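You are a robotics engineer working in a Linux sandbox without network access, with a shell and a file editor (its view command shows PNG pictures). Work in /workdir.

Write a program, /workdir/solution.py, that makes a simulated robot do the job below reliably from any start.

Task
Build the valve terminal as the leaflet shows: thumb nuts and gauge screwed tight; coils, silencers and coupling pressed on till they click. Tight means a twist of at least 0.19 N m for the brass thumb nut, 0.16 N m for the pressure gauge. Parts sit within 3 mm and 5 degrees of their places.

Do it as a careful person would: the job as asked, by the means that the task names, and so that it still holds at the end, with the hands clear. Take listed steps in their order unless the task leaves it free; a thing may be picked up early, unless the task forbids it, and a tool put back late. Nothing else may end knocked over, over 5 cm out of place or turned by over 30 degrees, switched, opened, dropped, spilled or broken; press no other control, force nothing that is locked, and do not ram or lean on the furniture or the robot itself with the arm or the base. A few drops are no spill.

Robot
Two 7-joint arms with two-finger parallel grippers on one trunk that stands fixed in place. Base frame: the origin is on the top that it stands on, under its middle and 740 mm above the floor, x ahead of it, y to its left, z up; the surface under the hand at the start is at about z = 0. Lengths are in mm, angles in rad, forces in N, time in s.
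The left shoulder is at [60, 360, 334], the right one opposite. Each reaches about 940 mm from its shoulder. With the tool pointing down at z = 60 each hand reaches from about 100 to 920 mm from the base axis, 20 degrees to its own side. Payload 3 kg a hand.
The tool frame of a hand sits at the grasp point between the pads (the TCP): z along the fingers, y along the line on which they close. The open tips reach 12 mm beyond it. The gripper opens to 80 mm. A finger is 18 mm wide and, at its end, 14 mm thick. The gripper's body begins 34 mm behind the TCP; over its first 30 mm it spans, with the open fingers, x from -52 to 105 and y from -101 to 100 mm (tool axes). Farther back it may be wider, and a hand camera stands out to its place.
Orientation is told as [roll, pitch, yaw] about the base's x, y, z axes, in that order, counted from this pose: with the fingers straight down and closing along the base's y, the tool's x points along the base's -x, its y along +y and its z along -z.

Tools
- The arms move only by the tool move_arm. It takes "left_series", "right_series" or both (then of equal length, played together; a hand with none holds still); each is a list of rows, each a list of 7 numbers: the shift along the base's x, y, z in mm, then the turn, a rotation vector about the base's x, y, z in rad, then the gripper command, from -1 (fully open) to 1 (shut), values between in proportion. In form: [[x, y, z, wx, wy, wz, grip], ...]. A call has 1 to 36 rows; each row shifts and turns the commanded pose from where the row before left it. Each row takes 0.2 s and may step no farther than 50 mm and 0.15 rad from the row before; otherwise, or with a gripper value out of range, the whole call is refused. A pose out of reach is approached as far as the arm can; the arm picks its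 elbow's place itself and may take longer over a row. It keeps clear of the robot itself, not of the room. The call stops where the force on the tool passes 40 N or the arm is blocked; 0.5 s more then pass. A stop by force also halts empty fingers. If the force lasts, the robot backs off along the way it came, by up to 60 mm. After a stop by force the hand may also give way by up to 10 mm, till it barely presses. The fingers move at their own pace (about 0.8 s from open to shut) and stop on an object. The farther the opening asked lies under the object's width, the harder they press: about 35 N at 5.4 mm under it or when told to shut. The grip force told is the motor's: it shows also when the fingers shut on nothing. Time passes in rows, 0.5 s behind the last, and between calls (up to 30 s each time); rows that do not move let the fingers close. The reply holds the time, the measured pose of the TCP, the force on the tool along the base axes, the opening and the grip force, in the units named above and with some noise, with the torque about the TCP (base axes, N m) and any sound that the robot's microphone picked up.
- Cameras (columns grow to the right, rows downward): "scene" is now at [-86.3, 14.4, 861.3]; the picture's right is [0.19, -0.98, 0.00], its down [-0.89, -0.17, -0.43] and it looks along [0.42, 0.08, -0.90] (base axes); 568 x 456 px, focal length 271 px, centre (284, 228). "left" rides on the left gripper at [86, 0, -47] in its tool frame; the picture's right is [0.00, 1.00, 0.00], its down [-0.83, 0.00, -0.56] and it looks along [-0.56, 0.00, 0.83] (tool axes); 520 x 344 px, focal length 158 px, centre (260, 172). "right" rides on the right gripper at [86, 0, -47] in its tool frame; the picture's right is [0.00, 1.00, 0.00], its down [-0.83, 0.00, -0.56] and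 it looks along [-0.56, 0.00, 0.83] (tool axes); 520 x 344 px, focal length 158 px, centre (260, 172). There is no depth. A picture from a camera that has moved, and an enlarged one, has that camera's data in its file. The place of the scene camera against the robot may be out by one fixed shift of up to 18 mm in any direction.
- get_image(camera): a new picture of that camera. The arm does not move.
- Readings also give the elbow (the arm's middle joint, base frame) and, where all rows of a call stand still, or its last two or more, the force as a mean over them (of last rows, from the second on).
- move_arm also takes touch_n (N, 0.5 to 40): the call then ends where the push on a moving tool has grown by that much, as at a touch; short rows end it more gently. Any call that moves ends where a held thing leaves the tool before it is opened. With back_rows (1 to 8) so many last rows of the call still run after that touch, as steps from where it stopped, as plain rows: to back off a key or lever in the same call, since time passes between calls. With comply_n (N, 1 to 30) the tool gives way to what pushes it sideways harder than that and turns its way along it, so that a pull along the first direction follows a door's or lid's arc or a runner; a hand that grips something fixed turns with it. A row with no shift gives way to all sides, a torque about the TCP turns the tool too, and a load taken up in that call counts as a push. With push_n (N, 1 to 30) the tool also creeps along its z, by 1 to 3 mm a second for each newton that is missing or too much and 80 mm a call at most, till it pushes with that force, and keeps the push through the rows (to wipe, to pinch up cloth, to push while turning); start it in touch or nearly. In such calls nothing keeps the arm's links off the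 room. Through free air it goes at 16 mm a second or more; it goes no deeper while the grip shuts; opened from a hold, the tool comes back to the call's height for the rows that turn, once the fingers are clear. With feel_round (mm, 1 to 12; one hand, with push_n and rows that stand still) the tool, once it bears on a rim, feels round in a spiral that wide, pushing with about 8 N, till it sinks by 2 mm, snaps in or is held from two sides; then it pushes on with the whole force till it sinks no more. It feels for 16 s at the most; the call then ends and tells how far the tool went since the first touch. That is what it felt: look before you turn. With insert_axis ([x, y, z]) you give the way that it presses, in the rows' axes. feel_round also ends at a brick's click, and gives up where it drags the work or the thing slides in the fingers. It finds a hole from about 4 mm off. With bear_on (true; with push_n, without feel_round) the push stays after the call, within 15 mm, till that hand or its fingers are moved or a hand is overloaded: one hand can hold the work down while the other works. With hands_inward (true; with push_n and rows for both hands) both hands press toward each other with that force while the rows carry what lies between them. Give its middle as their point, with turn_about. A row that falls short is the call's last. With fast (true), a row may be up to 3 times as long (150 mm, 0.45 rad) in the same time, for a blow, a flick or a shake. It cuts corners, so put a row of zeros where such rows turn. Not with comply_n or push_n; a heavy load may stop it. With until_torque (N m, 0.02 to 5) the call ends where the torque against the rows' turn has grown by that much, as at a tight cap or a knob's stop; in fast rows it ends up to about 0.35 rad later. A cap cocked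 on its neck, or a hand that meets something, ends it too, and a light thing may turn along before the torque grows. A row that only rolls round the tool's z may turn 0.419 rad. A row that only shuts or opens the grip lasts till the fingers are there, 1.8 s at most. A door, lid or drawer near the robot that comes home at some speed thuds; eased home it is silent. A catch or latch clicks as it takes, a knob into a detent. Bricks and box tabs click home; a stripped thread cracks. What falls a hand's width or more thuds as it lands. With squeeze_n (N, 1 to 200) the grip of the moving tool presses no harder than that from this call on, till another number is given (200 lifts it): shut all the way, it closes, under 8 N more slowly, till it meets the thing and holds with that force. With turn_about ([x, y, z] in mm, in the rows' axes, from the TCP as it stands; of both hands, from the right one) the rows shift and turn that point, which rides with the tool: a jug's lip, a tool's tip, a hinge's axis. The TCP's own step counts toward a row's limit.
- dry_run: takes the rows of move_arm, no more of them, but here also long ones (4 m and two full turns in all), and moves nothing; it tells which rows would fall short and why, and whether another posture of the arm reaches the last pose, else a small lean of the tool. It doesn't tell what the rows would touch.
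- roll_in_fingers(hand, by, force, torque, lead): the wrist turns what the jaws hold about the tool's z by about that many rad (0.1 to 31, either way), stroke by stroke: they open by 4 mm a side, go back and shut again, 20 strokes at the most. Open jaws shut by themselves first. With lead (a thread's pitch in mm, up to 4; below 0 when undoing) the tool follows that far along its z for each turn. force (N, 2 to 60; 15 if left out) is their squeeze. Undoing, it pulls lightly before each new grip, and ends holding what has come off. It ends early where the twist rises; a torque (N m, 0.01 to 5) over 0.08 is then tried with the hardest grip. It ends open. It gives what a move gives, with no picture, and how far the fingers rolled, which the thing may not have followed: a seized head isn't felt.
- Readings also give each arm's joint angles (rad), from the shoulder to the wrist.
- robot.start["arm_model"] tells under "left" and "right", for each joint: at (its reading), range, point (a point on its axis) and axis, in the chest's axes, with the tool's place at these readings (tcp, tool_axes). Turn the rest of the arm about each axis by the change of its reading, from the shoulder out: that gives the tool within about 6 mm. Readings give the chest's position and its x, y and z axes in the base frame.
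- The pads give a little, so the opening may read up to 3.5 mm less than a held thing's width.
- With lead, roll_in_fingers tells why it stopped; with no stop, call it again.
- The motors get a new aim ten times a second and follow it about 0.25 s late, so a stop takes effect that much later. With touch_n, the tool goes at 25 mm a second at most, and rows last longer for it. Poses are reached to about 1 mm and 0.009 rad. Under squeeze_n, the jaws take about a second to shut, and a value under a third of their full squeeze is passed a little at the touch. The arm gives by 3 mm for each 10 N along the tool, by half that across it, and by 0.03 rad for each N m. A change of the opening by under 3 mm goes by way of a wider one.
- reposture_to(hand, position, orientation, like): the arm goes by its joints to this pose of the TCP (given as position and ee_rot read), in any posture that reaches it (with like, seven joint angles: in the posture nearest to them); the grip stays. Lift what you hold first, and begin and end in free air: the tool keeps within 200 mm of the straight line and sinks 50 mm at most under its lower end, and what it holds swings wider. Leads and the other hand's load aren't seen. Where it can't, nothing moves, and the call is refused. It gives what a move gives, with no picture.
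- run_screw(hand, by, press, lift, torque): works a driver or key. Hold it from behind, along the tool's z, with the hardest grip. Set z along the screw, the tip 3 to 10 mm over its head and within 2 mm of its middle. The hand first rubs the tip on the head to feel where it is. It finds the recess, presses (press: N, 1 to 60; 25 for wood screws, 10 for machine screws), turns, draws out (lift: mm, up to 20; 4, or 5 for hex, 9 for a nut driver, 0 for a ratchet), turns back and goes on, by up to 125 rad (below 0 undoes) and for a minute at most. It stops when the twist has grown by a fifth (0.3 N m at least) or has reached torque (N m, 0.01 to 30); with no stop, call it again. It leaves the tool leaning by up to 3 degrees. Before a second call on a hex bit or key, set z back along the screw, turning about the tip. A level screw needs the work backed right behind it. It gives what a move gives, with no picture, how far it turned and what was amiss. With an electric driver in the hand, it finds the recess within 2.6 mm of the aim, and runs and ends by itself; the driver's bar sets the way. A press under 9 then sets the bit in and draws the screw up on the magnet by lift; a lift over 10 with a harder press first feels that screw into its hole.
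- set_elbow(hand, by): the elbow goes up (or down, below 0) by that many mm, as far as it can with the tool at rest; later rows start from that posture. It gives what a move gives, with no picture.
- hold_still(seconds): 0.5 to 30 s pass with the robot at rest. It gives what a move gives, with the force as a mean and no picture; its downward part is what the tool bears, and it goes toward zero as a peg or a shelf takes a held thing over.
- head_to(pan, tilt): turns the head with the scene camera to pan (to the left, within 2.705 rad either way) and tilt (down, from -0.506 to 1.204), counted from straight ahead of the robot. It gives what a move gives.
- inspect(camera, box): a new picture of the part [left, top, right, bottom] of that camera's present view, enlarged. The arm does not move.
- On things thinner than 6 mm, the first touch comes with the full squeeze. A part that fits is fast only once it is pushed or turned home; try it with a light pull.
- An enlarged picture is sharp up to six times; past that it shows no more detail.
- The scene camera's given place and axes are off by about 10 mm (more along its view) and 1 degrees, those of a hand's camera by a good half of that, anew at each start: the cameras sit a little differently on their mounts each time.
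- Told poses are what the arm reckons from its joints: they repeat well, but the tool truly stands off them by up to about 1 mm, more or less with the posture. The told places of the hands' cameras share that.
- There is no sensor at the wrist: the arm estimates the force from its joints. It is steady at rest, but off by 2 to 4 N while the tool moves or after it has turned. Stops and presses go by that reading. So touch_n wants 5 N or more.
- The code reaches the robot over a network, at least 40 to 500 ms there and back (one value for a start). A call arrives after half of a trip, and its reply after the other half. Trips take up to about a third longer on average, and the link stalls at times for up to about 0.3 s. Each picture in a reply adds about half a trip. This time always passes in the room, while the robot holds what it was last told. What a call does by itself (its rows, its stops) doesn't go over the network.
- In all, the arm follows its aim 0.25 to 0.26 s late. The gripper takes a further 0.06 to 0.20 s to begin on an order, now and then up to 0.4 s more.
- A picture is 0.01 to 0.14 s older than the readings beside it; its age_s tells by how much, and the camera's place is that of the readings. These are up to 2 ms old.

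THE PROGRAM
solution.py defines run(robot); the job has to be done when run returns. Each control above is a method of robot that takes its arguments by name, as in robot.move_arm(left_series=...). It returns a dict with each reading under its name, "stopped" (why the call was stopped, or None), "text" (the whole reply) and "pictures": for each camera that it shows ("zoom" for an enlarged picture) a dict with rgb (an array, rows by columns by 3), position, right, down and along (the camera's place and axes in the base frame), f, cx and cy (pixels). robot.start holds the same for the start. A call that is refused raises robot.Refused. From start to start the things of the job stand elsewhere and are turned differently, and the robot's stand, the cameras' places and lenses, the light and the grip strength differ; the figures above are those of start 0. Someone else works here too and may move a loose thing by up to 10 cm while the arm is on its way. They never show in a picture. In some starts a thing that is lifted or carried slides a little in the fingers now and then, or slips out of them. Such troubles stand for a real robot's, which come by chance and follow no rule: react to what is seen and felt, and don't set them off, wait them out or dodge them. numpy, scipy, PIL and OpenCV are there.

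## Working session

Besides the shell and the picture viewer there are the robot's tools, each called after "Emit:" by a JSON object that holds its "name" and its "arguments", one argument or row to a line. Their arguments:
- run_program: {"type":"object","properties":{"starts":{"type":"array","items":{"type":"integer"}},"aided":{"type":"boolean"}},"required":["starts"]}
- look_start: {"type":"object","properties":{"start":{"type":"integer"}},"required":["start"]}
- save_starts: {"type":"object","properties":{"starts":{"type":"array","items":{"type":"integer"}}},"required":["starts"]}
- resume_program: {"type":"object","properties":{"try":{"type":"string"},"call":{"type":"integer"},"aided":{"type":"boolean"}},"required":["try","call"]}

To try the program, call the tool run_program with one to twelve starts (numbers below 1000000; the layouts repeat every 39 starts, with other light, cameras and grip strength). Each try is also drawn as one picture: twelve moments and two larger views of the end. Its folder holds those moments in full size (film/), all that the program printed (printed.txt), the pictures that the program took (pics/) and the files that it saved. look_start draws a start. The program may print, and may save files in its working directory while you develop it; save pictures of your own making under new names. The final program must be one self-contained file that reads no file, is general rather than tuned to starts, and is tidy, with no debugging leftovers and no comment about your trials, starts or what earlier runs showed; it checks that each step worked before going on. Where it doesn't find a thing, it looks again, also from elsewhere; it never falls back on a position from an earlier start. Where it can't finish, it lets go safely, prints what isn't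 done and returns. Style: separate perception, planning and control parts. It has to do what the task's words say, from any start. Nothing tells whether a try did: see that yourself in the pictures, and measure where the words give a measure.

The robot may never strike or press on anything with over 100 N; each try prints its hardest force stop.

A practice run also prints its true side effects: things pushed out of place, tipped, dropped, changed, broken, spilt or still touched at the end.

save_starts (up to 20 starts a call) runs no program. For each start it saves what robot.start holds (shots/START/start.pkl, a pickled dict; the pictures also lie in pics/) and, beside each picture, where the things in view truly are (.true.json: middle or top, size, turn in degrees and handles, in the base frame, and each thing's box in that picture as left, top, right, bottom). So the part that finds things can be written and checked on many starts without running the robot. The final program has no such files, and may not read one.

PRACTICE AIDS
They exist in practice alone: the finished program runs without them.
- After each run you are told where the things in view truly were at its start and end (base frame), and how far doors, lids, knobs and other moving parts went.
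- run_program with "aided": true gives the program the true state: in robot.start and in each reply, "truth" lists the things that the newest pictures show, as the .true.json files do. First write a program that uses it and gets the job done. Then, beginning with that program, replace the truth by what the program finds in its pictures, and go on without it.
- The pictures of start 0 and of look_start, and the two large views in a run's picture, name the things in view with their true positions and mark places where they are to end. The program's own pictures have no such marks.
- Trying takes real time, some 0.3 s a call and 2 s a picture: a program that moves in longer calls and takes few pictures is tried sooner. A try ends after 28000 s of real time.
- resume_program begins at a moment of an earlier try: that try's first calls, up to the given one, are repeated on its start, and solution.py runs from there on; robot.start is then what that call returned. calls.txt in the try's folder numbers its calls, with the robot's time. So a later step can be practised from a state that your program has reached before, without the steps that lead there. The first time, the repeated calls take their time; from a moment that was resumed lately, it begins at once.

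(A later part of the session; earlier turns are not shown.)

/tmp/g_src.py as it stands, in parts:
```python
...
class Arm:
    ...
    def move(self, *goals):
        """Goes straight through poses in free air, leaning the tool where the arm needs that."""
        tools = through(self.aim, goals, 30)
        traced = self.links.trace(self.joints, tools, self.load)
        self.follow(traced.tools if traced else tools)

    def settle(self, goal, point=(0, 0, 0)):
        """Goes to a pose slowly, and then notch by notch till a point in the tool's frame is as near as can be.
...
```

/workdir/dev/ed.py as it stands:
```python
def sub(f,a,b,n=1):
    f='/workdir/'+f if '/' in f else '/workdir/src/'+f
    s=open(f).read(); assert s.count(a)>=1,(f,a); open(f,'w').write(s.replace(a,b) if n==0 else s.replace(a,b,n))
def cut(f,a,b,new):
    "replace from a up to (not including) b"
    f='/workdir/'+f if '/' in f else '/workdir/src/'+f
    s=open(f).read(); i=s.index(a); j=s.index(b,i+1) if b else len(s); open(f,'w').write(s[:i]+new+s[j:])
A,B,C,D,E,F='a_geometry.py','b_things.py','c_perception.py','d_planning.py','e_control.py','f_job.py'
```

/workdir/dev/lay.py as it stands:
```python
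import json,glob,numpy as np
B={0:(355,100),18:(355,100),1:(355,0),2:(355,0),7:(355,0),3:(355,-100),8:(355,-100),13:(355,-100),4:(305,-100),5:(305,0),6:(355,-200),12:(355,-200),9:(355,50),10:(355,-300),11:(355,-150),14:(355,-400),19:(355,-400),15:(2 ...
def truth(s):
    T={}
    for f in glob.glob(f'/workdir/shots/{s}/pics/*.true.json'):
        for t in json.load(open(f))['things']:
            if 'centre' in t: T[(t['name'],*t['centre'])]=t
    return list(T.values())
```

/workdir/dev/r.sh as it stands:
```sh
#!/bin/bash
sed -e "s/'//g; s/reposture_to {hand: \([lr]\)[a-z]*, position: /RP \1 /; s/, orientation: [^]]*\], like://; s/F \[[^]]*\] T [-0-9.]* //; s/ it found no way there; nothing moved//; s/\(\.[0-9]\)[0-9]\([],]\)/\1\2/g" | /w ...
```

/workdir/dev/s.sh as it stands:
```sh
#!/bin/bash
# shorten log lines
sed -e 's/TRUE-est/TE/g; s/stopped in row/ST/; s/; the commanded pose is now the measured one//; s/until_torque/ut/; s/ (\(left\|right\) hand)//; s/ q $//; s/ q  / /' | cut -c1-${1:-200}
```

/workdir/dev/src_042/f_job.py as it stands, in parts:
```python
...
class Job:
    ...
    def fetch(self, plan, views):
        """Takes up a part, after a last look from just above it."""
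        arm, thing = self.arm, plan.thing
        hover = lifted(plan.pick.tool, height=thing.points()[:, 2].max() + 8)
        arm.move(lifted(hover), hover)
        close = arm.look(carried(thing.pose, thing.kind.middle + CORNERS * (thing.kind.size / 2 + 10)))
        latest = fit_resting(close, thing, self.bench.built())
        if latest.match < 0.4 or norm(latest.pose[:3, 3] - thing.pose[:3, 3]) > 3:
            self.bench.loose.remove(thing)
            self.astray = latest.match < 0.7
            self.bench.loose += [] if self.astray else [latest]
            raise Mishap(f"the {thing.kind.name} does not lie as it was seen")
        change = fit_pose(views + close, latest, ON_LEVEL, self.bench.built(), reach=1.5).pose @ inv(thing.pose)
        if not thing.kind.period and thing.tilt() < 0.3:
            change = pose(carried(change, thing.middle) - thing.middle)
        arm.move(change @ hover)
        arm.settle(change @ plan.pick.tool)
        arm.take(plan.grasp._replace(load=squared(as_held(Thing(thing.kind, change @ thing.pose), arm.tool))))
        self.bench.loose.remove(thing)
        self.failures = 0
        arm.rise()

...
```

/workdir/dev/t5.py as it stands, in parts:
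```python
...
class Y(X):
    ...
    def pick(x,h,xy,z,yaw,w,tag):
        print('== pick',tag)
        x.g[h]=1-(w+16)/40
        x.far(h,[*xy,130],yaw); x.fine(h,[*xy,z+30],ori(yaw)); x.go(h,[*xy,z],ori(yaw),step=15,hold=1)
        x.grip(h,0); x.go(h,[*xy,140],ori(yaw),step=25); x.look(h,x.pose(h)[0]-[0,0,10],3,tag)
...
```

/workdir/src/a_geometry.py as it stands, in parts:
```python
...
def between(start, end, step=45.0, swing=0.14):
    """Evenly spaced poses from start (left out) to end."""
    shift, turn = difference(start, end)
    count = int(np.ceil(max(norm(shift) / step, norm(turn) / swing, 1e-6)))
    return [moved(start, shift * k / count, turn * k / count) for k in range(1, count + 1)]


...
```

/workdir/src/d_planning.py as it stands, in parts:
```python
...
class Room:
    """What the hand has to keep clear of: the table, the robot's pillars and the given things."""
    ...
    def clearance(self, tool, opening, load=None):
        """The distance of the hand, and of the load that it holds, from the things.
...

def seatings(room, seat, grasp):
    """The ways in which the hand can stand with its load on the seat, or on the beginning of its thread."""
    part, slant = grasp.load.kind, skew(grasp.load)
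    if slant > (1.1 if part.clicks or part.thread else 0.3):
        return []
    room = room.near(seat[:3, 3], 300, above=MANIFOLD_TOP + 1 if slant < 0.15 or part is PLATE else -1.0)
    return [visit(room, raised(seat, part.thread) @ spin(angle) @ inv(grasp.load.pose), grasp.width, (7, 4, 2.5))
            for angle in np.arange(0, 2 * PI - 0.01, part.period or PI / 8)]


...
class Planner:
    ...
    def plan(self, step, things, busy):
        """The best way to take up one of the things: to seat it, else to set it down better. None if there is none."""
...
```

```bash
cd /workdir/dev && cat > e96.py <<'E'
from ed import *
sub(F,'''        arm.move(change @ hover)
        arm.settle(change @ plan.pick.tool)
''','''        pick = next(tool for tool in [change @ plan.pick.tool, *between(change @ plan.pick.tool, plan.pick.tool, 0.3)]
                    if Room([]).clearance(tool, plan.pick.opening) > 0)
        arm.move(pick @ inv(plan.pick.tool) @ hover)
        arm.settle(pick)
''')
sub(F,'''        pick = next(tool for tool in [change @ plan.pick.tool, *between(change @ plan.pick.tool, plan.pick.tool, 0.3)]
                    if Room([]).clearance(tool, plan.pick.opening) > 0)
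''','''        pick = corrected(plan.pick, change)
''')
sub(D,'''def seatings(room, seat, grasp):''','''def corrected(pick, change):
    """The pose of a visit after a small change, or after as much of it as keeps the hand clear of the robot."""
    tools = between(pick.tool, change @ pick.tool, 0.3)
    return next((tool for tool in reversed(tools) if Room([]).clearance(tool, pick.opening) > 0), pick.tool)


def seatings(room, seat, grasp):''')
E
python e96.py; cd ..; sed -n 575,712p runs/043_start54/out.txt | dev/r.sh 230
```

```text
stroke: left [237.9,-257.8,83.5 h2 l0] o32.5 a4.4 c1.6 
  #459 dry left hand would fall short: row 18, 19, 20, 21, 22, 23, 24, 25, 26, 27, 28, 29, 30, 31, 32, 33, 34, 35, 36 (row 18: the arm would meet the robots body; short by 0.0 mm and 0.175 rad; no clear posture reaches the last po
  #460 dry left hand would fall short: row 21, 22, 23, 24, 25, 26, 27, 28, 29, 30, 31, 32, 33, 34, 35, 36 (row 21: the arm would meet the robots body; short by 0.0 mm and 0.314 rad; no clear posture reaches the last pose from here
  #461 dry left hand would fall short: row 21, 22, 23, 24, 25, 26, 27, 28, 29, 30, 31, 32, 33, 34, 35, 36 (row 21: the arm would meet the robots body; short by 0.0 mm and 0.314 rad; no clear posture reaches the last pose from here
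  #462 t764 RP l [298.2, -225.9, 122.2] [0.9, 0.5, 0.2, 1.8, -0.1, 0.8, -0.4]} [298.3, -225.9, 122.3] [-0.025, 0.068, -1.696] o 38.0 q [1.0, 0.6, 0.2, 1.8, -0.2, 0.8, -0.4]
  #463 t766 RP l [266.9, -242.0, 115.5] [1.1, 0.5, 0.0, 1.8, -0.0, 0.7, 0.4]} [266.7, -242.2, 116.0] [0.019, 0.0, -0.829] o 38.0 q [1.1, 0.6, 0.1, 1.8, -0.1, 0.8, 0.5]
  #464 t768 RP l [237.8, -257.6, 113.9] [1.3, 0.5, -0.0, 1.8, 0.0, 0.7, 1.3]} [237.8, -257.7, 113.6] [0.002, 0.004, 0.044] o 38.0 q [1.3, 0.6, -0.0, 1.9, 0.0, 0.7, 1.3]
  #465 dry left hand would fall short: row 10, 11, 12, 13, 14, 15, 16, 17, 18, 19, 20, 21, 22, 23, 24, 25, 26, 27, 28, 29, 30, 31, 32, 33, 34, 35 (row 10: the arm would meet the robots body; short by 0.0 mm and 0.14 rad; no clear 
  #466 dry left hand would fall short: row 10, 11, 12, 13, 14, 15, 16, 17, 18, 19, 20, 21, 22, 23, 24, 25, 26, 27, 28, 29, 30, 31, 32, 33, 34, 35 (row 10: the arm would meet the robots body; short by 0.0 mm and 0.14 rad; no clear 
  #467 dry left hand would fall short: row 10, 11, 12, 13, 14, 15, 16, 17, 18, 19, 20, 21, 22, 23, 24, 25, 26, 27, 28, 29, 30, 31, 32, 33, 34, 35 (row 10: the arm would meet the robots body; short by 0.0 mm and 0.14 rad; no clear 
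  #468 t772 RP l [487.8, -142.7, 241.1] [0.4, 0.4, 0.5, 1.8, -0.7, 0.9, 1.2]} [487.8, -142.3, 241.3] [0.176, -0.377, -0.2] o 38.0 q [0.4, 0.4, 0.6, 1.9, -0.8, 0.9, 1.2]
  #469 t774 RP l [237.7, -257.6, 113.9] [0.9, 0.6, 0.3, 1.8, -0.3, 0.7, 1.5]} [237.5, -257.9, 113.6] [0.004, 0.002, 0.0] o 38.0 q [0.9, 0.6, 0.4, 1.8, -0.3, 0.8, 1.5]
  #470 dry left hand would fall short: row 10, 11, 12, 13, 14, 15, 16, 17, 18, 19, 20, 21, 22, 23, 24, 25, 26, 27, 28, 29, 30, 31, 32, 33, 34, 35 (row 10: the arm would meet the robots body; short by 0.0 mm and 0.122 rad; no clear
  #471 dry left hand would fall short: row 10, 11, 12, 13, 14, 15, 16, 17, 18, 19, 20, 21, 22, 23, 24, 25, 26, 27, 28, 29, 30, 31, 32, 33, 34, 35 (row 10: the arm would meet the robots body; short by 0.0 mm and 0.122 rad; no clear
  #472 dry left hand would fall short: row 10, 11, 12, 13, 14, 15, 16, 17, 18, 19, 20, 21, 22, 23, 24, 25, 26, 27, 28, 29, 30, 31, 32, 33, 34, 35 (row 10: the arm would meet the robots body; short by 0.0 mm and 0.122 rad; no clear
  #473 t776 RP l [354.1, -136.4, 149.6] [1.1, 0.4, -0.2, 1.9, 0.2, 0.9, 0.9]} [354.3, -136.5, 150.0] [0.119, 0.189, 0.149] o 38.0 q [1.2, 0.4, -0.2, 2.0, 0.2, 1.0, 1.0]
  #474 t778 RP l [237.8, -257.5, 113.9] [1.7, 0.6, -0.4, 1.8, 0.3, 0.7, 1.0]} [237.6, -257.5, 114.2] [0.004, 0.002, 0.042] o 38.0 q [1.7, 0.6, -0.4, 1.8, 0.4, 0.8, 1.1]
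  #475 dry left hand would fall short: row 10, 11, 12, 13, 14, 15, 16, 17, 18, 19, 20, 21, 22, 23, 24, 25, 26, 27, 28, 29, 30, 31, 32, 33, 34, 35 (row 10: the arm would meet the robots body; short by 0.0 mm and 0.122 rad; no clear
  #476 dry left hand would fall short: row 10, 11, 12, 13, 14, 15, 16, 17, 18, 19, 20, 21, 22, 23, 24, 25, 26, 27, 28, 29, 30, 31, 32, 33, 34, 35 (row 10: the arm would meet the robots body; short by 0.0 mm and 0.122 rad; no clear
  #477 dry left hand would fall short: row 10, 11, 12, 13, 14, 15, 16, 17, 18, 19, 20, 21, 22, 23, 24, 25, 26, 27, 28, 29, 30, 31, 32, 33, 34, 35 (row 10: the arm would meet the robots body; short by 0.0 mm and 0.122 rad; no clear
  #478 t780 RP l [247.0, -277.3, 132.0] [1.5, 0.6, -0.3, 1.8, 0.3, 0.7, 0.9]} [246.7, -277.5, 132.3] [-0.087, 0.063, -0.0] o 38.0 q [1.6, 0.6, -0.3, 1.8, 0.4, 0.7, 1.0]
  #479 t782 RP l [230.2, -256.2, 113.0] [1.1, 0.6, 0.2, 1.8, -0.0, 0.8, 1.3]} [230.2, -255.8, 113.0] [0.042, 0.0, -0.005] o 38.0 q [1.1, 0.6, 0.2, 1.8, -0.1, 0.8, 1.3]
  #480 t784 RP l [244.3, -265.5, 178.7] [0.6, 0.6, 0.7, 1.8, -0.5, 0.8, 1.7]} [244.3, -265.9, 179.0] [-0.042, -0.049, 0.059] o 38.0 q [0.7, 0.6, 0.7, 1.8, -0.5, 0.9, 1.7]
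  #481 t785 RP l [237.6, -257.6, 113.8] [0.5, 0.7, 0.8, 1.8, -0.7, 0.8, 1.7]} [237.9, -258.0, 113.9] [0.0, 0.0, 0.042] o 38.0 q [0.6, 0.8, 0.8, 1.8, -0.7, 0.9, 1.8]
  #482 dry left hand would fall short: row 10, 11, 12, 13, 14, 15, 16, 17, 18, 19, 20, 21, 22, 23, 24, 25, 26, 27, 28, 29, 30, 31, 32, 33, 34, 35 (row 10: the arm would meet the robots body; short by 0.0 mm and 0.14 rad; no clear 
  #483 dry left hand would fall short: row 10, 11, 12, 13, 14, 15, 16, 17, 18, 19, 20, 21, 22, 23, 24, 25, 26, 27, 28, 29, 30, 31, 32, 33, 34, 35 (row 10: the arm would meet the robots body; short by 0.0 mm and 0.14 rad; no clear 
  #484 dry left hand would fall short: row 10, 11, 12, 13, 14, 15, 16, 17, 18, 19, 20, 21, 22, 23, 24, 25, 26, 27, 28, 29, 30, 31, 32, 33, 34, 35 (row 10: the arm would meet the robots body; short by 0.0 mm and 0.14 rad; no clear 
trying again: the left arm finds no way to [ 238. -258.  114.]
  #485 t787  {left: 1} [238.0, -257.8, 113.6] [0.0, 0.0, 0.044] o 32.2
stroke: left [237.9,-257.8,83.5 h-32 l0] o32.5 a4.0 c3.9 
  #486 dry left hand would fall short: row 9, 10, 11, 12, 13, 14, 15, 16, 17, 18, 19, 20, 21, 22, 23, 24, 25, 26, 27, 28, 29, 30, 31, 32, 33, 34, 35, 36 (row 9: the arm would meet the robots body; short by 0.0 mm and 0.105 rad; an
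  #487 dry left hand would fall short: row 11, 12, 13, 14, 15, 16, 17, 18, 19, 20, 21, 22, 23, 24, 25, 26, 27, 28, 29, 30, 31, 32, 33, 34, 35, 36 (row 11: the arm would meet the robots body; short by 0.0 mm and 0.105 rad; another 
  #488 dry left hand would fall short: row 11, 12, 13, 14, 15, 16, 17, 18, 19, 20, 21, 22, 23, 24, 25, 26, 27, 28, 29, 30, 31, 32, 33, 34, 35, 36 (row 11: the arm would meet the robots body; short by 0.0 mm and 0.105 rad; another 
  #489 t790 RP l [310.2, -234.3, 128.6] [0.8, 0.6, 0.4, 1.8, -0.3, 0.8, 1.1]} [310.0, -234.4, 128.3] [0.038, -0.015, -0.295] o 32.2 q [0.8, 0.6, 0.4, 1.8, -0.4, 0.8, 1.1]
  #490 t792 RP l [389.9, -222.1, 210.4] [1.0, 0.4, 0.0, 1.8, -0.0, 0.7, 0.4]} [389.9, -222.1, 210.7] [-0.042, -0.105, -0.6] o 32.2 q [1.0, 0.4, 0.1, 1.8, -0.0, 0.8, 0.5]
  #491 t794 RP l [237.8, -257.6, 113.9] [1.2, 0.5, 0.0, 1.8, -0.0, 0.7, 0.7]} [237.8, -257.6, 113.8] [0.004, -0.002, -0.555] o 32.2 q [1.3, 0.6, 0.0, 1.9, -0.0, 0.7, 0.7]
  #492 dry left hand would fall short: row 5, 6, 7, 8, 9, 10, 11, 12, 13, 14, 15, 16, 17, 18, 19, 20, 21, 22, 23, 24, 25, 26, 27, 28, 29, 30, 31, 32 (row 5: the arm would meet the robots body; short by 0.0 mm and 0.07 rad; another
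  #493 dry left hand would fall short: row 5, 6, 7, 8, 9, 10, 11, 12, 13, 14, 15, 16, 17, 18, 19, 20, 21, 22, 23, 24, 25, 26, 27, 28, 29, 30, 31, 32 (row 5: the arm would meet the robots body; short by 0.0 mm and 0.07 rad; another
  #494 dry left hand would fall short: row 5, 6, 7, 8, 9, 10, 11, 12, 13, 14, 15, 16, 17, 18, 19, 20, 21, 22, 23, 24, 25, 26, 27, 28, 29, 30, 31, 32 (row 5: the arm would meet the robots body; short by 0.0 mm and 0.07 rad; another
  #495 t796 RP l [482.7, -67.7, 271.2] [0.9, 0.2, -0.1, 1.9, 0.0, 0.9, 0.1]} [482.9, -67.2, 271.2] [0.018, 0.005, -0.599] o 32.2 q [0.9, 0.2, -0.1, 1.9, 0.0, 1.0, 0.2]
  #496 t798 RP l [237.7, -257.6, 113.9] [0.8, 0.6, 0.4, 1.8, -0.3, 0.7, 0.9]} [237.4, -257.5, 113.3] [0.0, 0.002, -0.553] o 32.2 q [0.9, 0.6, 0.4, 1.8, -0.4, 0.8, 1.0]
  #497 dry left hand would fall short: row 5, 6, 7, 8, 9, 10, 11, 12, 13, 14, 15, 16, 17, 18, 19, 20, 21, 22, 23, 24, 25, 26, 27, 28, 29, 30, 31, 32 (row 5: the arm would meet the robots body; short by 0.0 mm and 0.07 rad; another
  #498 dry left hand would fall short: row 5, 6, 7, 8, 9, 10, 11, 12, 13, 14, 15, 16, 17, 18, 19, 20, 21, 22, 23, 24, 25, 26, 27, 28, 29, 30, 31, 32 (row 5: the arm would meet the robots body; short by 0.0 mm and 0.07 rad; another
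  #499 dry left hand would fall short: row 5, 6, 7, 8, 9, 10, 11, 12, 13, 14, 15, 16, 17, 18, 19, 20, 21, 22, 23, 24, 25, 26, 27, 28, 29, 30, 31, 32 (row 5: the arm would meet the robots body; short by 0.0 mm and 0.07 rad; another
  #500 t801 RP l [317.1, -224.0, 181.3] [0.9, 0.4, 0.2, 1.8, -0.2, 0.9, 0.7]} [317.7, -224.0, 181.7] [0.056, 0.007, -0.545] o 32.2 q [0.9, 0.5, 0.3, 1.8, -0.2, 0.9, 0.8]
  #501 t803 RP l [237.8, -257.5, 113.9] [1.6, 0.6, -0.4, 1.8, 0.3, 0.7, 0.5]} [238.0, -257.3, 113.8] [-0.003, 0.0, -0.5] o 32.2 q [1.6, 0.6, -0.4, 1.8, 0.3, 0.7, 0.5]
  #502 dry left hand would fall short: row 5, 6, 7, 8, 9, 10, 11, 12, 13, 14, 15, 16, 17, 18, 19, 20, 21, 22, 23, 24, 25, 26, 27, 28, 29, 30, 31, 32 (row 5: the arm would meet the robots body; short by 0.0 mm and 0.122 rad; anothe
  #503 dry left hand would fall short: row 5, 6, 7, 8, 9, 10, 11, 12, 13, 14, 15, 16, 17, 18, 19, 20, 21, 22, 23, 24, 25, 26, 27, 28, 29, 30, 31, 32 (row 5: the arm would meet the robots body; short by 0.0 mm and 0.122 rad; anothe
  #504 dry left hand would fall short: row 5, 6, 7, 8, 9, 10, 11, 12, 13, 14, 15, 16, 17, 18, 19, 20, 21, 22, 23, 24, 25, 26, 27, 28, 29, 30, 31, 32 (row 5: the arm would meet the robots body; short by 0.0 mm and 0.122 rad; anothe
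  #505 t806 RP l [393.2, -200.6, 170.9] [1.3, 0.4, -0.3, 1.9, 0.2, 0.6, 0.2]} [393.3, -200.6, 171.2] [-0.063, -0.091, -0.588] o 32.2 q [1.3, 0.5, -0.3, 1.9, 0.2, 0.7, 0.3]
  #506 t808 RP l [310.0, -203.9, 152.0] [0.8, 0.5, 0.3, 1.8, -0.2, 0.8, 0.5]} [310.0, -203.9, 151.8] [0.0, 0.083, -0.758] o 32.2 q [0.8, 0.5, 0.4, 1.9, -0.2, 0.9, 0.5]
  #507 t810 RP l [293.4, -216.8, 249.3] [0.3, 0.5, 1.0, 1.8, -0.6, 1.1, 0.7]} [294.4, -216.6, 249.5] [0.1, -0.054, -0.858] o 32.2 q [0.3, 0.5, 1.0, 1.9, -0.6, 1.1, 0.8]
  #508 t811 RP l [237.6, -257.6, 113.8] [0.5, 0.8, 0.8, 1.8, -0.8, 0.9, 1.2]} [237.7, -258.2, 113.6] [0.002, 0.0, -0.548] o 32.2 q [0.5, 0.8, 0.8, 1.8, -0.8, 0.9, 1.2]
  #509 dry left hand would fall short: row 5, 6, 7, 8, 9, 10, 11, 12, 13, 14, 15, 16, 17, 18, 19, 20, 21, 22, 23, 24, 25, 26, 27, 28, 29, 30, 31, 32 (row 5: the arm would meet the robots body; short by 0.0 mm and 0.07 rad; another
  #510 dry left hand would fall short: row 5, 6, 7, 8, 9, 10, 11, 12, 13, 14, 15, 16, 17, 18, 19, 20, 21, 22, 23, 24, 25, 26, 27, 28, 29, 30, 31, 32 (row 5: the arm would meet the robots body; short by 0.0 mm and 0.07 rad; another
  #511 dry left hand would fall short: row 5, 6, 7, 8, 9, 10, 11, 12, 13, 14, 15, 16, 17, 18, 19, 20, 21, 22, 23, 24, 25, 26, 27, 28, 29, 30, 31, 32 (row 5: the arm would meet the robots body; short by 0.0 mm and 0.07 rad; another
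trying again: the left arm finds no way to [ 238. -258.  114.]
  #512 t813  {left: 1} [237.9, -258.2, 113.7] [0.0, -0.001, -0.5] o 32.2
stroke: right [238.9,-256.8,83.5 h70 l0] o32.5 a4.4 c5.1 
  #513 t816 RP l [524.6, -72.8, 323.9] [0.4, 0.2, 0.4, 1.8, -0.4, 1.0, 0.2]} [524.7, -72.3, 324.1] [0.279, -0.075, -0.792] o 32.2 q [0.4, 0.3, 0.5, 1.8, -0.4, 1.1, 0.3]
  #514 t818 RP l [561.1, 208.8, 601.0] [0.2, -0.2, 0.0, 1.7, -0.1, 1.2, -0.6]} [561.0, 208.6, 601.1] [0.337, -0.159, -1.033] o 32.2 q [0.3, -0.3, 0.1, 1.8, -0.1, 1.3, -0.7]
  #515 t821 RP l [497.2, 631.5, 506.6] [-0.6, -0.2, 0.1, 1.9, -0.0, 1.2, -0.4]} [496.9, 631.7, 506.2] [0.188, -0.153, 0.058] o 32.2 q [-0.7, -0.3, 0.1, 2.0, -0.1, 1.2, -0.5]
  #516 t824 RP l [135.9, 843.3, 413.3] [-1.6, -0.2, 0.2, 2.2, 0.0, 1.1, -0.2]} [136.2, 843.8, 413.3] [0.073, -0.089, 1.175] o 32.2 q [-1.6, -0.3, 0.2, 2.2, -0.0, 1.1, -0.2]
  #517 t827 RP l [-232.8, 698.1, 324.5] [-2.6, -0.3, 0.3, 2.4, 0.1, 1.0, -0.0]} [-232.4, 697.5, 324.6] [0.003, 0.009, 2.306] o 32.2 q [-2.5, -0.3, 0.2, 2.4, 0.1, 1.0, -0.0]
  #518 t830 RP r [237.2, -829.0, 247.5] [-1.9, -0.1, 0.7, 2.5, 0.8, 0.5, -1.0]} [236.6, -829.5, 247.3] [0.199, -0.4, -0.923] o 29.8 q [-2.0, -0.1, 0.7, 2.5, 0.8, 0.6, -1.0]
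  #519 t833 RP r [492.5, -512.1, 171.8] [-1.3, 0.0, 1.1, 2.6, 1.6, 0.0, -2.0]} [492.4, -511.9, 171.8] [-0.1, -0.518, 0.297] o 29.8 q [-1.3, 0.0, 1.1, 2.6, 1.6, 0.1, -2.0]
  #520 t835 RP r [303.2, -198.7, 132.5] [-0.8, 0.1, 1.6, 2.7, 2.3, -0.3, -3.0]} [303.4, -199.3, 132.1] [-0.175, -0.068, 1.456] o 29.8 q [-0.8, 0.2, 1.7, 2.7, 2.3, -0.4, -2.9]
  #521 t837 RP r [239.1, -256.7, 113.9] [-1.0, 0.2, 1.7, 2.8, 2.5, -0.4, -3.0]} [239.7, -257.3, 113.8] [-0.004, -0.002, 1.221] o 29.8 q [-1.0, 0.2, 1.8, 2.8, 2.5, -0.4, -3.0]
  #522 dry right hand would fall short: row 6, 7, 8, 9, 10, 11, 12, 13, 14, 15, 16, 17, 18, 19, 20, 21, 22, 23, 24, 25, 26, 27, 28, 29, 30, 31, 32, 33, 34, 35 (row 6: the arm would meet the robots body; short by 0.0 mm and 0.14 ra
  #523 dry right hand would fall short: row 6, 7, 8, 9, 10, 11, 12, 13, 14, 15, 16, 17, 18, 19, 20, 21, 22, 23, 24, 25, 26, 27, 28, 29, 30, 31, 32, 33, 34, 35 (row 6: the arm would meet the robots body; short by 0.0 mm and 0.14 ra
  #524 dry right hand would fall short: row 6, 7, 8, 9, 10, 11, 12, 13, 14, 15, 16, 17, 18, 19, 20, 21, 22, 23, 24, 25, 26, 27, 28, 29, 30, 31, 32, 33, 34, 35 (row 6: the arm would meet the robots body; short by 0.0 mm and 0.14 ra
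  #525 t840 RP r [311.7, 16.6, 170.3] [-0.5, 0.0, 1.6, 2.5, 2.1, 0.1, -2.8]} [311.0, 16.4, 170.7] [-0.398, -0.534, 2.004] o 29.8 q [-0.5, 0.0, 1.6, 2.6, 2.1, 0.1, -2.9]
  #526 t842 RP r [339.1, -68.2, 152.5] [0.1, -0.0, 0.8, 2.6, 2.2, 0.0, -3.0]} [338.9, -68.1, 152.6] [-0.3, -0.389, 1.791] o 29.8 q [-0.1, -0.0, 1.0, 2.6, 2.3, 0.0, -3.0]
  #527 t844 RP r [337.7, -144.5, 146.3] [0.7, -0.0, 0.1, 2.6, 2.4, -0.1, -3.1]} [338.1, -144.5, 146.2] [-0.3, -0.277, 1.576] o 29.8 q [0.7, -0.1, 0.2, 2.7, 2.4, -0.1, -3.0]
  #528 t846 RP r [302.9, -206.6, 132.4] [1.4, -0.0, -0.6, 2.7, 2.6, -0.2, -3.2]} [303.4, -207.3, 132.7] [-0.195, -0.169, 1.3] o 29.8 q [1.6, -0.1, -0.8, 2.8, 2.5, -0.3, -3.1]
  #529 t848 RP r [239.0, -256.7, 113.7] [2.0, -0.1, -1.4, 2.8, 2.8, -0.3, -3.4]} [239.3, -257.0, 113.8] [-0.004, -0.002, 1.222] o 29.8 q [2.1, -0.2, -1.4, 2.8, 2.7, -0.4, -3.2]
  #530 dry right hand would fall short: row 6, 7, 8, 9, 10, 11, 12, 13, 14, 15, 16, 17, 18, 19, 20, 21, 22, 23, 24, 25, 26, 27, 28, 29, 30, 31, 32, 33, 34, 35 (row 6: the arm would meet the robots body; short by 0.0 mm and 0.14 ra
  #531 dry right hand would fall short: row 6, 7, 8, 9, 10, 11, 12, 13, 14, 15, 16, 17, 18, 19, 20, 21, 22, 23, 24, 25, 26, 27, 28, 29, 30, 31, 32, 33, 34, 35 (row 6: the arm would meet the robots body; short by 0.0 mm and 0.14 ra
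  #532 dry right hand would fall short: row 6, 7, 8, 9, 10, 11, 12, 13, 14, 15, 16, 17, 18, 19, 20, 21, 22, 23, 24, 25, 26, 27, 28, 29, 30, 31, 32, 33, 34, 35 (row 6: the arm would meet the robots body; short by 0.0 mm and 0.14 ra
trying again: the right arm finds no way to [ 239. -257.  114.]
  #533 t851  {right: 1} [239.5, -256.9, 113.8] [-0.004, -0.002, 1.222] o 32.8
stroke: right [238.9,-256.8,83.5 h-43 l0] o32.5 a4.4 c6.2 
trying again: the right arm finds no way to [ 239. -257.  114.]
  #534 t853  {right: 1} [239.5, -256.9, 113.8] [-0.004, -0.002, 1.222] o 32.8
stroke: left [237.9,-257.8,83.5 h-77 l0] o32.5 a3.2 c7.7 
  #535 t856 RP r [416.4, -382.6, 147.1] [1.1, -0.2, -1.0, 2.7, 2.1, -0.1, -2.5]} [416.6, -382.7, 147.1] [-0.1, -0.447, 0.504] o 32.8 q [1.1, -0.2, -1.0, 2.8, 2.0, -0.1, -2.5]
  #536 t859 RP r [450.5, -606.6, 226.5] [0.2, -0.2, -0.7, 2.6, 1.6, 0.1, -1.9]} [450.1, -607.0, 226.5] [0.105, -0.7, -0.203] o 32.8 q [0.2, -0.2, -0.7, 2.7, 1.6, 0.2, -2.0]
  #537 t861 RP r [305.1, -795.3, 296.8] [-0.7, -0.2, -0.3, 2.5, 1.1, 0.4, -1.3]} [305.4, -795.6, 297.1] [0.3, -0.696, -0.878] o 32.8 q [-0.7, -0.3, -0.4, 2.6, 1.1, 0.5, -1.3]
  #538 t864 RP r [42.1, -844.7, 322.1] [-1.6, -0.2, -0.0, 2.4, 0.6, 0.7, -0.6]} [42.3, -845.3, 322.6] [0.346, -0.361, -1.489] o 32.8 q [-1.6, -0.3, -0.1, 2.5, 0.6, 0.7, -0.7]
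  #539 t866 RP r [-232.8, -698.1, 324.5] [-2.6, -0.3, 0.3, 2.4, 0.1, 1.0, -0.0]} [-232.6, -697.8, 325.0] [-0.003, 0.0, -2.306] o 32.8 q [-2.5, -0.3, 0.2, 2.4, 0.1, 1.0, -0.0]
  #540 t870 RP l [71.1, 807.9, 330.2] [-1.6, -0.2, 0.0, 2.3, 0.1, 1.1, 0.0]} [70.8, 807.7, 330.0] [-0.075, 0.077, 1.6] o 32.2 q [-1.6, -0.3, -0.0, 2.3, 0.1, 1.1, 0.0]
  #541 t873 RP l [369.9, 685.1, 333.3] [-0.6, -0.2, -0.1, 2.2, 0.1, 1.2, 0.0]} [369.9, 685.2, 333.7] [-0.1, 0.162, 0.936] o 32.2 q [-0.7, -0.2, -0.2, 2.3, 0.1, 1.2, 0.0]
  #542 t875 RP l [508.7, 393.6, 335.0] [0.2, -0.1, -0.3, 2.2, 0.1, 1.3, 0.0]} [508.2, 393.3, 335.0] [-0.174, 0.255, 0.248] o 32.2 q [0.2, -0.2, -0.3, 2.2, 0.2, 1.3, 0.1]
  #543 t878 RP l [416.5, 84.3, 337.3] [1.1, -0.1, -0.5, 2.1, 0.1, 1.4, 0.1]} [415.9, 84.2, 337.5] [-0.194, 0.342, -0.447] o 32.2 q [1.1, -0.1, -0.5, 2.2, 0.2, 1.4, 0.1]
  #544 t880 RP l [237.8, -257.6, 113.9] [1.2, 0.5, 0.0, 1.8, -0.0, 0.7, -0.0]} [238.2, -257.6, 114.2] [0.002, 0.002, -1.342] o 32.2 q [1.3, 0.6, -0.0, 1.9, 0.0, 0.7, -0.1]
  #545 dry ok
  #546 t882  {left: 1} [238.2, -257.6, 114.1] [0.002, 0.002, -1.342] o 32.2
  #547 t882  {left: 1} [237.8, -257.6, 105.2] [0.0, -0.004, -1.351] o 32.2
  #548 t884  {left: 4, touch_n: 8} [237.7, -257.6, 89.5] [0.0, -0.002, -1.349] o 32.2
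  #549 t886  {left: 4} [238.7, -257.2, 89.7] [0.002, -0.002, -1.349] o 24.0
  #550 t888  {left: 8} [239.3, -258.8, 89.4] [-0.002, 0.002, 2.274] o 24.0 left hand out of reach, approached as far as the arm can: row 7 (row 7: the arm would meet the robots body; short by 0.0 mm and 0.14 rad)
  #551 t891  {left: 11} [238.0, -257.4, 88.9] [0.002, -0.002, -1.211] o 32.0 q [1.3, 0.6, -0.0, 1.8, 0.0, 0.7, 0.1] left hand out of reach, approached as far as the arm can: row 9 (row 9: the arm would meet the robots body; short 
trying again: the fingers closed to 32.0 mm on the thumb nut
  #552 t892  {left: 1} [238.1, -257.4, 88.8] [0.002, -0.002, -1.213] o 40.0
  #553 t894  {left: 2} [238.1, -257.6, 113.7] [0.002, -0.002, -1.213] o 40.0
stroke: left [237.9,-257.8,83.5 h-122 l0] o32.5 a2.4 c8.9 
  #554 dry left hand would fall short: row 23, 24, 25, 26 (row 23: the arm would meet the robots body; short by 0.0 mm and 0.052 rad; no clear posture reaches the last pose from here; it does with the tool turned by [-0.244, -0.0,
  #555 dry left hand would fall short: row 27, 28, 29, 30 (row 27: the arm would meet the robots body; short by 0.0 mm and 0.052 rad; no clear posture reaches the last pose from here; it does with the tool turned by [-0.244, -0.08
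  #556 dry left hand would fall short: row 28, 29, 30, 31 (row 28: the arm would meet the robots body; short by 0.0 mm and 0.052 rad; no clear posture reaches the last pose from here; it does with the tool turned by [-0.244, -0.0,
  #557 t898 RP l [237.8, -257.6, 113.9] [1.2, 0.5, -0.0, 1.8, 0.0, 0.7, -0.8]} [238.0, -257.8, 114.2] [0.002, 0.0, -2.142] o 40.0 q [1.3, 0.6, 0.0, 1.9, -0.0, 0.7, -0.8]
  #558 dry left hand would fall short: row 17, 18, 19, 20 (row 17: the arm would meet the robots body; short by 0.0 mm and 0.14 rad; another posture of the arm reaches the last pose)
  #559 dry left hand would fall short: row 17, 18, 19, 20 (row 17: the arm would meet the robots body; short by 0.0 mm and 0.14 rad; another posture of the arm reaches the last pose)
  #560 dry left hand would fall short: row 17, 18, 19, 20 (row 17: the arm would meet the robots body; short by 0.0 mm and 0.14 rad; another posture of the arm reaches the last pose)
  #561 t900 RP l [281.0, -259.6, 194.0] [1.1, 0.4, 0.1, 1.8, -0.1, 0.8, -0.7]} [280.7, -259.5, 194.1] [0.052, -0.017, -2.035] o 40.0 q [1.1, 0.5, 0.2, 1.8, -0.1, 0.8, -0.7]
  #562 t901 RP l [237.7, -257.6, 113.9] [0.9, 0.6, 0.4, 1.8, -0.3, 0.7, -0.6]} [238.0, -257.4, 113.4] [0.004, 0.004, -2.138] o 40.0 q [0.9, 0.6, 0.4, 1.8, -0.4, 0.8, -0.6]
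  #563 dry left hand would fall short: row 16, 17, 18, 19, 20 (row 16: the arm would meet the robots body; short by 0.0 mm and 0.052 rad; another posture of the arm reaches the last pose)
  #564 dry left hand would fall short: row 16, 17, 18, 19, 20 (row 16: the arm would meet the robots body; short by 0.0 mm and 0.052 rad; another posture of the arm reaches the last pose)
  #565 dry left hand would fall short: row 16, 17, 18, 19, 20 (row 16: the arm would meet the robots body; short by 0.0 mm and 0.052 rad; another posture of the arm reaches the last pose)
  #566 t904 RP l [206.2, -259.4, 191.6] [0.3, 0.6, 0.9, 1.9, -0.3, 0.8, -0.7]} [206.2, -259.3, 191.4] [-0.145, -0.281, -2.2] o 40.0 q [0.4, 0.7, 1.0, 1.9, -0.3, 0.8, -0.8]
  #567 t905 RP l [237.6, -257.6, 113.8] [0.5, 0.8, 0.8, 1.8, -0.7, 0.9, -0.3]} [237.6, -257.6, 113.3] [-0.003, 0.002, -2.135] o 40.0 q [0.5, 0.8, 0.8, 1.8, -0.8, 0.9, -0.4]
  #568 dry left hand would fall short: row 17, 18, 19, 20 (row 17: the arm would meet the robots body; short by 0.0 mm and 0.14 rad; another posture of the arm reaches the last pose)
  #569 dry left hand would fall short: row 17, 18, 19, 20 (row 17: the arm would meet the robots body; short by 0.0 mm and 0.14 rad; another posture of the arm reaches the last pose)
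  #570 dry left hand would fall short: row 17, 18, 19, 20 (row 17: the arm would meet the robots body; short by 0.0 mm and 0.14 rad; another posture of the arm reaches the last pose)
trying again: the left arm finds no way to [ 238. -258.  114.]
  #571 t910  {left: 1} [237.4, -257.6, 115.0] [-0.003, 0.002, -2.135] o 32.0
stroke: right [238.9,-256.8,83.5 h-79 l0] o32.5 a3.9 c9.5 
  #572 t913 RP l [442.0, -31.2, 313.7] [0.2, 0.1, 0.6, 1.9, -0.1, 1.2, -0.6]} [442.6, -31.0, 313.6] [-0.028, 0.169, -1.581] o 32.0 q [0.2, 0.1, 0.6, 2.0, -0.2, 1.2, -0.7]
  #573 t915 RP l [401.1, 145.6, 499.3] [-0.1, -0.5, 0.4, 2.1, 0.4, 1.5, -0.9]} [400.9, 145.7, 499.5] [-0.136, -0.126, -1.147] o 32.0 q [-0.1, -0.6, 0.4, 2.1, 0.4, 1.6, -0.9]
  #574 t918 RP l [447.6, 530.7, 444.4] [-0.9, -0.4, 0.3, 2.2, 0.3, 1.3, -0.6]} [447.1, 530.6, 444.1] [-0.117, -0.059, 0.0] o 32.0 q [-0.9, -0.5, 0.4, 2.2, 0.3, 1.4, -0.6]
  #575 t920 RP l [151.0, 789.5, 385.4] [-1.7, -0.3, 0.3, 2.3, 0.2, 1.2, -0.3]} [150.5, 789.3, 385.2] [-0.061, -0.007, 1.178] o 32.0 q [-1.8, -0.4, 0.4, 2.3, 0.2, 1.2, -0.4]
  #576 t922 RP l [-232.8, 698.1, 324.5] [-2.6, -0.3, 0.3, 2.4, 0.1, 1.0, -0.0]} [-232.8, 697.9, 324.4] [-0.002, 0.005, 2.306] o 32.0 q [-2.5, -0.3, 0.2, 2.4, 0.1, 1.0, -0.0]
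trying again: the right arm finds no way to [ 239. -257.  114.]
  #577 t923  {right: 1} [-232.4, -698.1, 324.9] [-0.003, 0.0, -2.304] o 32.8
stroke: right [238.9,-256.8,83.5 h29 l0] o32.5 a3.8 c10.6 
  #578 t927 RP r [212.1, -820.5, 223.1] [-2.0, -0.1, 0.7, 2.5, 0.8, 0.5, -0.8]} [210.6, -820.8, 223.3] [0.346, -0.311, -1.267] o 32.8 q [-1.9, -0.1, 0.6, 2.5, 0.9, 0.6, -0.8]
  #579 t929 RP r [430.5, -530.2, 133.1] [-1.5, 0.0, 1.2, 2.6, 1.7, 0.0, -1.5]} [429.4, -530.0, 133.1] [0.188, -0.422, -0.448] o 32.8 q [-1.4, 0.0, 1.1, 2.7, 1.7, 0.1, -1.6]
  #580 t931 RP r [239.1, -256.7, 113.9] [-1.0, 0.2, 1.7, 2.8, 2.5, -0.4, -2.3]} [238.9, -256.5, 113.7] [0.0, 0.0, 0.511] o 32.8 q [-1.0, 0.2, 1.8, 2.8, 2.6, -0.4, -2.4]
  #581 dry right hand would fall short: row 2 (row 2: the arm would meet the robots body; short by 8.0 mm and 0.0 rad; another posture of the arm reaches the last pose)
```

```bash
cd /workdir; sed -n 1178,1203p runs/043_start54/out.txt | dev/r.sh 200; cd dev; export OMP_NUM_THREADS=1 OPENBLAS_NUM_THREADS=1; timeout 500 python k.py 043_start54 043_start160 037_start44 2>&1 | tail -30 | cut -c1-200
```

```text
fit_load: coupling(-25.2,-0.0,20.5 y180.0 t119.8 m1.00) -> coupling(-25.5,0.1,19.9 y-180.0 t119.8 m0.28)  
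  #980 t1674  {right: 3, touch_n: 8} [181.8, -119.3, 65.2] [0.007, 1.052, -3.131] o 16.0
  #981 t1677  {right: 12, push_n: 8, comply_n: 3} [181.8, -119.1, 56.2] [0.009, 1.049, -3.1] o 16.0 q [2.2, 0.3, -0.6, 2.9, -1.4, 0.9, -0.0]
  #982 t1679  {right: 8, push_n: 8, comply_n: 3} [182.2, -119.1, 53.3] [0.0, 1.047, -3.136] o 16.0
  #983 t1682  {right: 7, push_n: 8, comply_n: 3} [182.2, -119.2, 53.3] [0.0, 1.047, -3.136] o 16.0
  #984 t1684  {right: 8, push_n: 16, comply_n: 3} [182.0, -119.0, 49.1] [0.023, 1.051, -3.128] o 16.0 heard: snap
  #985 t1686  {right: 1} [182.0, -119.0, 49.0] [0.023, 1.051, -3.128] o 31.0
  #986 t1688  {right: 6} [181.7, -118.6, 144.4] [0.128, 1.4, -3.074] o 31.0
  #987 inspect right [206, 242, 309, 310]
fit_seated: coupling(186.6,-118.9,16.0 y0.1 t0.0 m1.00) -> coupling(186.0,-117.7,15.8 y0.1 t0.3 m0.95)  
== put_on 16 silencer call 987 t1688
plan: silencer of 1: right cost 7.7 silencer(276.4,-449.7,-0.0 y-133.0 t0.0 m0.87) [276.4,-449.7,41.0 h105 l0] w16 o34.0 c0.0 cpu0.5
trying again: the right arm finds no way to [ 276. -450.  143.]
  #988 t1706  {right: 1} [181.9, -118.7, 145.7] [0.128, 1.403, -3.072] o 34.0
plan: silencer of 1: left cost 9.4 silencer(276.4,-449.7,-0.0 y-133.0 t0.0 m0.87) [276.1,-448.3,35.6 h-75 l30] w16 o34.0 c0.1 cpu10.3
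trying again: the right arm finds no way to [-233. -698.  325.]
  #989 t1737  {right: 1} [181.9, -118.7, 145.7] [0.128, 1.403, -3.072] o 34.0
plan: silencer of 1: left cost 9.4 silencer(276.4,-449.7,-0.0 y-133.0 t0.0 m0.87) [276.1,-448.3,35.6 h-75 l30] w16 o34.0 c0.1 cpu5.4
  #990 t1768 RP r [184.5, -88.4, 188.5] [1.9, 0.1, -0.0, 2.8, -1.3, 1.6, -0.4]} [184.3, -88.2, 188.5] [1.911, 1.223, -1.117] o 34.0 q [1.9, 0.2, 0.0, 2.9, -1.4, 1.7, -0.4]
  #991 t1770 RP r [400.3, -274.3, 168.1] [1.2, 0.3, -0.2, 2.8, -1.5, 1.6, -0.4]} [399.8, -274.8, 167.8] [1.943, 1.1, -1.831] o 34.0 q [1.2, 0.3, -0.2, 2.8, -1.6, 1.6, -0.4]
  #992 t1772 RP r [415.5, -311.6, 239.5] [1.1, 0.1, -0.5, 2.4, -0.9, 1.7, -0.7]} [415.8, -311.8, 239.3] [1.129, 1.312, 2.745] o 34.0 q [1.1, 0.2, -0.5, 2.5, -0.9, 1.7, -0.7]
  #993 t1774 RP r [433.8, -268.6, 308.9] [1.1, 0.0, -0.7, 2.1, -0.2, 1.7, -1.0]} [433.4, -268.9, 309.2] [0.585, 0.607, 1.613] o 34.0 q [0.9, 0.0, -0.5, 2.1, -0.3, 1.8, -1.0]
  #994 t1776 RP r [504.3, -233.4, 488.3] [1.1, -0.1, -1.0, 1.7, 0.4, 1.8, -1.3]} [504.3, -233.5, 488.6] [0.539, -0.381, 1.359] o 34.0 q [1.0, -0.1, -0.9, 1.8, 0.4, 1.9, -1.3]
  #995 t1778 RP r [327.7, -747.4, 320.4] [0.5, 0.1, -1.6, 2.0, 0.3, 1.4, -0.7]} [327.1, -747.6, 320.7] [0.407, 0.1, -0.459] o 34.0 q [0.6, 0.2, -1.7, 2.1, 0.4, 1.5, -0.8]
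  #996 t1780 RP r [-232.8, -698.1, 324.5] [-0.0, 0.4, -2.3, 2.3, 0.3, 1.0, -0.2]} [-231.5, -699.3, 324.4] [0.002, 0.011, -2.3] o 34.0 q [-0.0, 0.4, -2.3, 2.4, 0.4, 1.1, -0.3]
  #997 dry ok
   missing pressure gauge
   missing hose coupling
trying again: the right arm finds no way to [ 188. -240.  144.]
trying again: the right arm finds no way to [ 188. -240.  144.]
15 (255, -150) {'right': 5, 'left': 5} t932 cpu169 (71.4, 'silencer') {'rep': 133, 'setdown': 4, 'swap': 5}
trying again: the left arm finds no way to [  41. -237.  120.]
trying again: the left arm finds no way to [235. -70. 133.]
trying again: the left arm finds no way to [235. -69. 133.]
4 (305, -100) {'right': 5, 'left': 5} t876 cpu94 (28.4, 'thumb nut') {'rep': 104, 'setdown': 3, 'swap': 4}
trying again: the left arm finds no way to [245. 442. 132.]
   missing silencer
5 (305, 0) {'right': 5, 'left': 5} t850 cpu107 (48.1, 'blanking block') {'rep': 82, 'swap': 4, 'setdown': 4}
```

```bash
cd /workdir && export OMP_NUM_THREADS=1 OPENBLAS_NUM_THREADS=1 && python build.py dev && wc -l solution.py src/*.py && ls && cat build.py
```

```text
2394 lines
  2394 solution.py
   179 src/a_geometry.py
   165 src/b_things.py
   552 src/c_perception.py
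   748 src/d_planning.py
   223 src/e_control.py
   420 src/f_job.py
  4681 total
build.py
dev
pics
runs
shots
solution.py
src
start0
"""build.py final | dev [run call] [experiment file]"""
import sys,glob
s=''.join(open(f).read().rstrip('\n')+'\n\n\n' for f in sorted(glob.glob('/workdir/src/[a-f]_*.py'))).rstrip('\n')+'\n'
a=sys.argv[1:]
if a[0]=='dev':
    s+=open('/workdir/dev/foot.py').read()+f'RESUME={(a[1],int(a[2])) if len(a)>2 else None}\n'
    if a[-1].endswith('.py'): s+=open(a[-1]).read()
compile(s,'solution.py','exec')
open('/workdir/solution.py','w').write(s); print(len(s.splitlines()),'lines')
```

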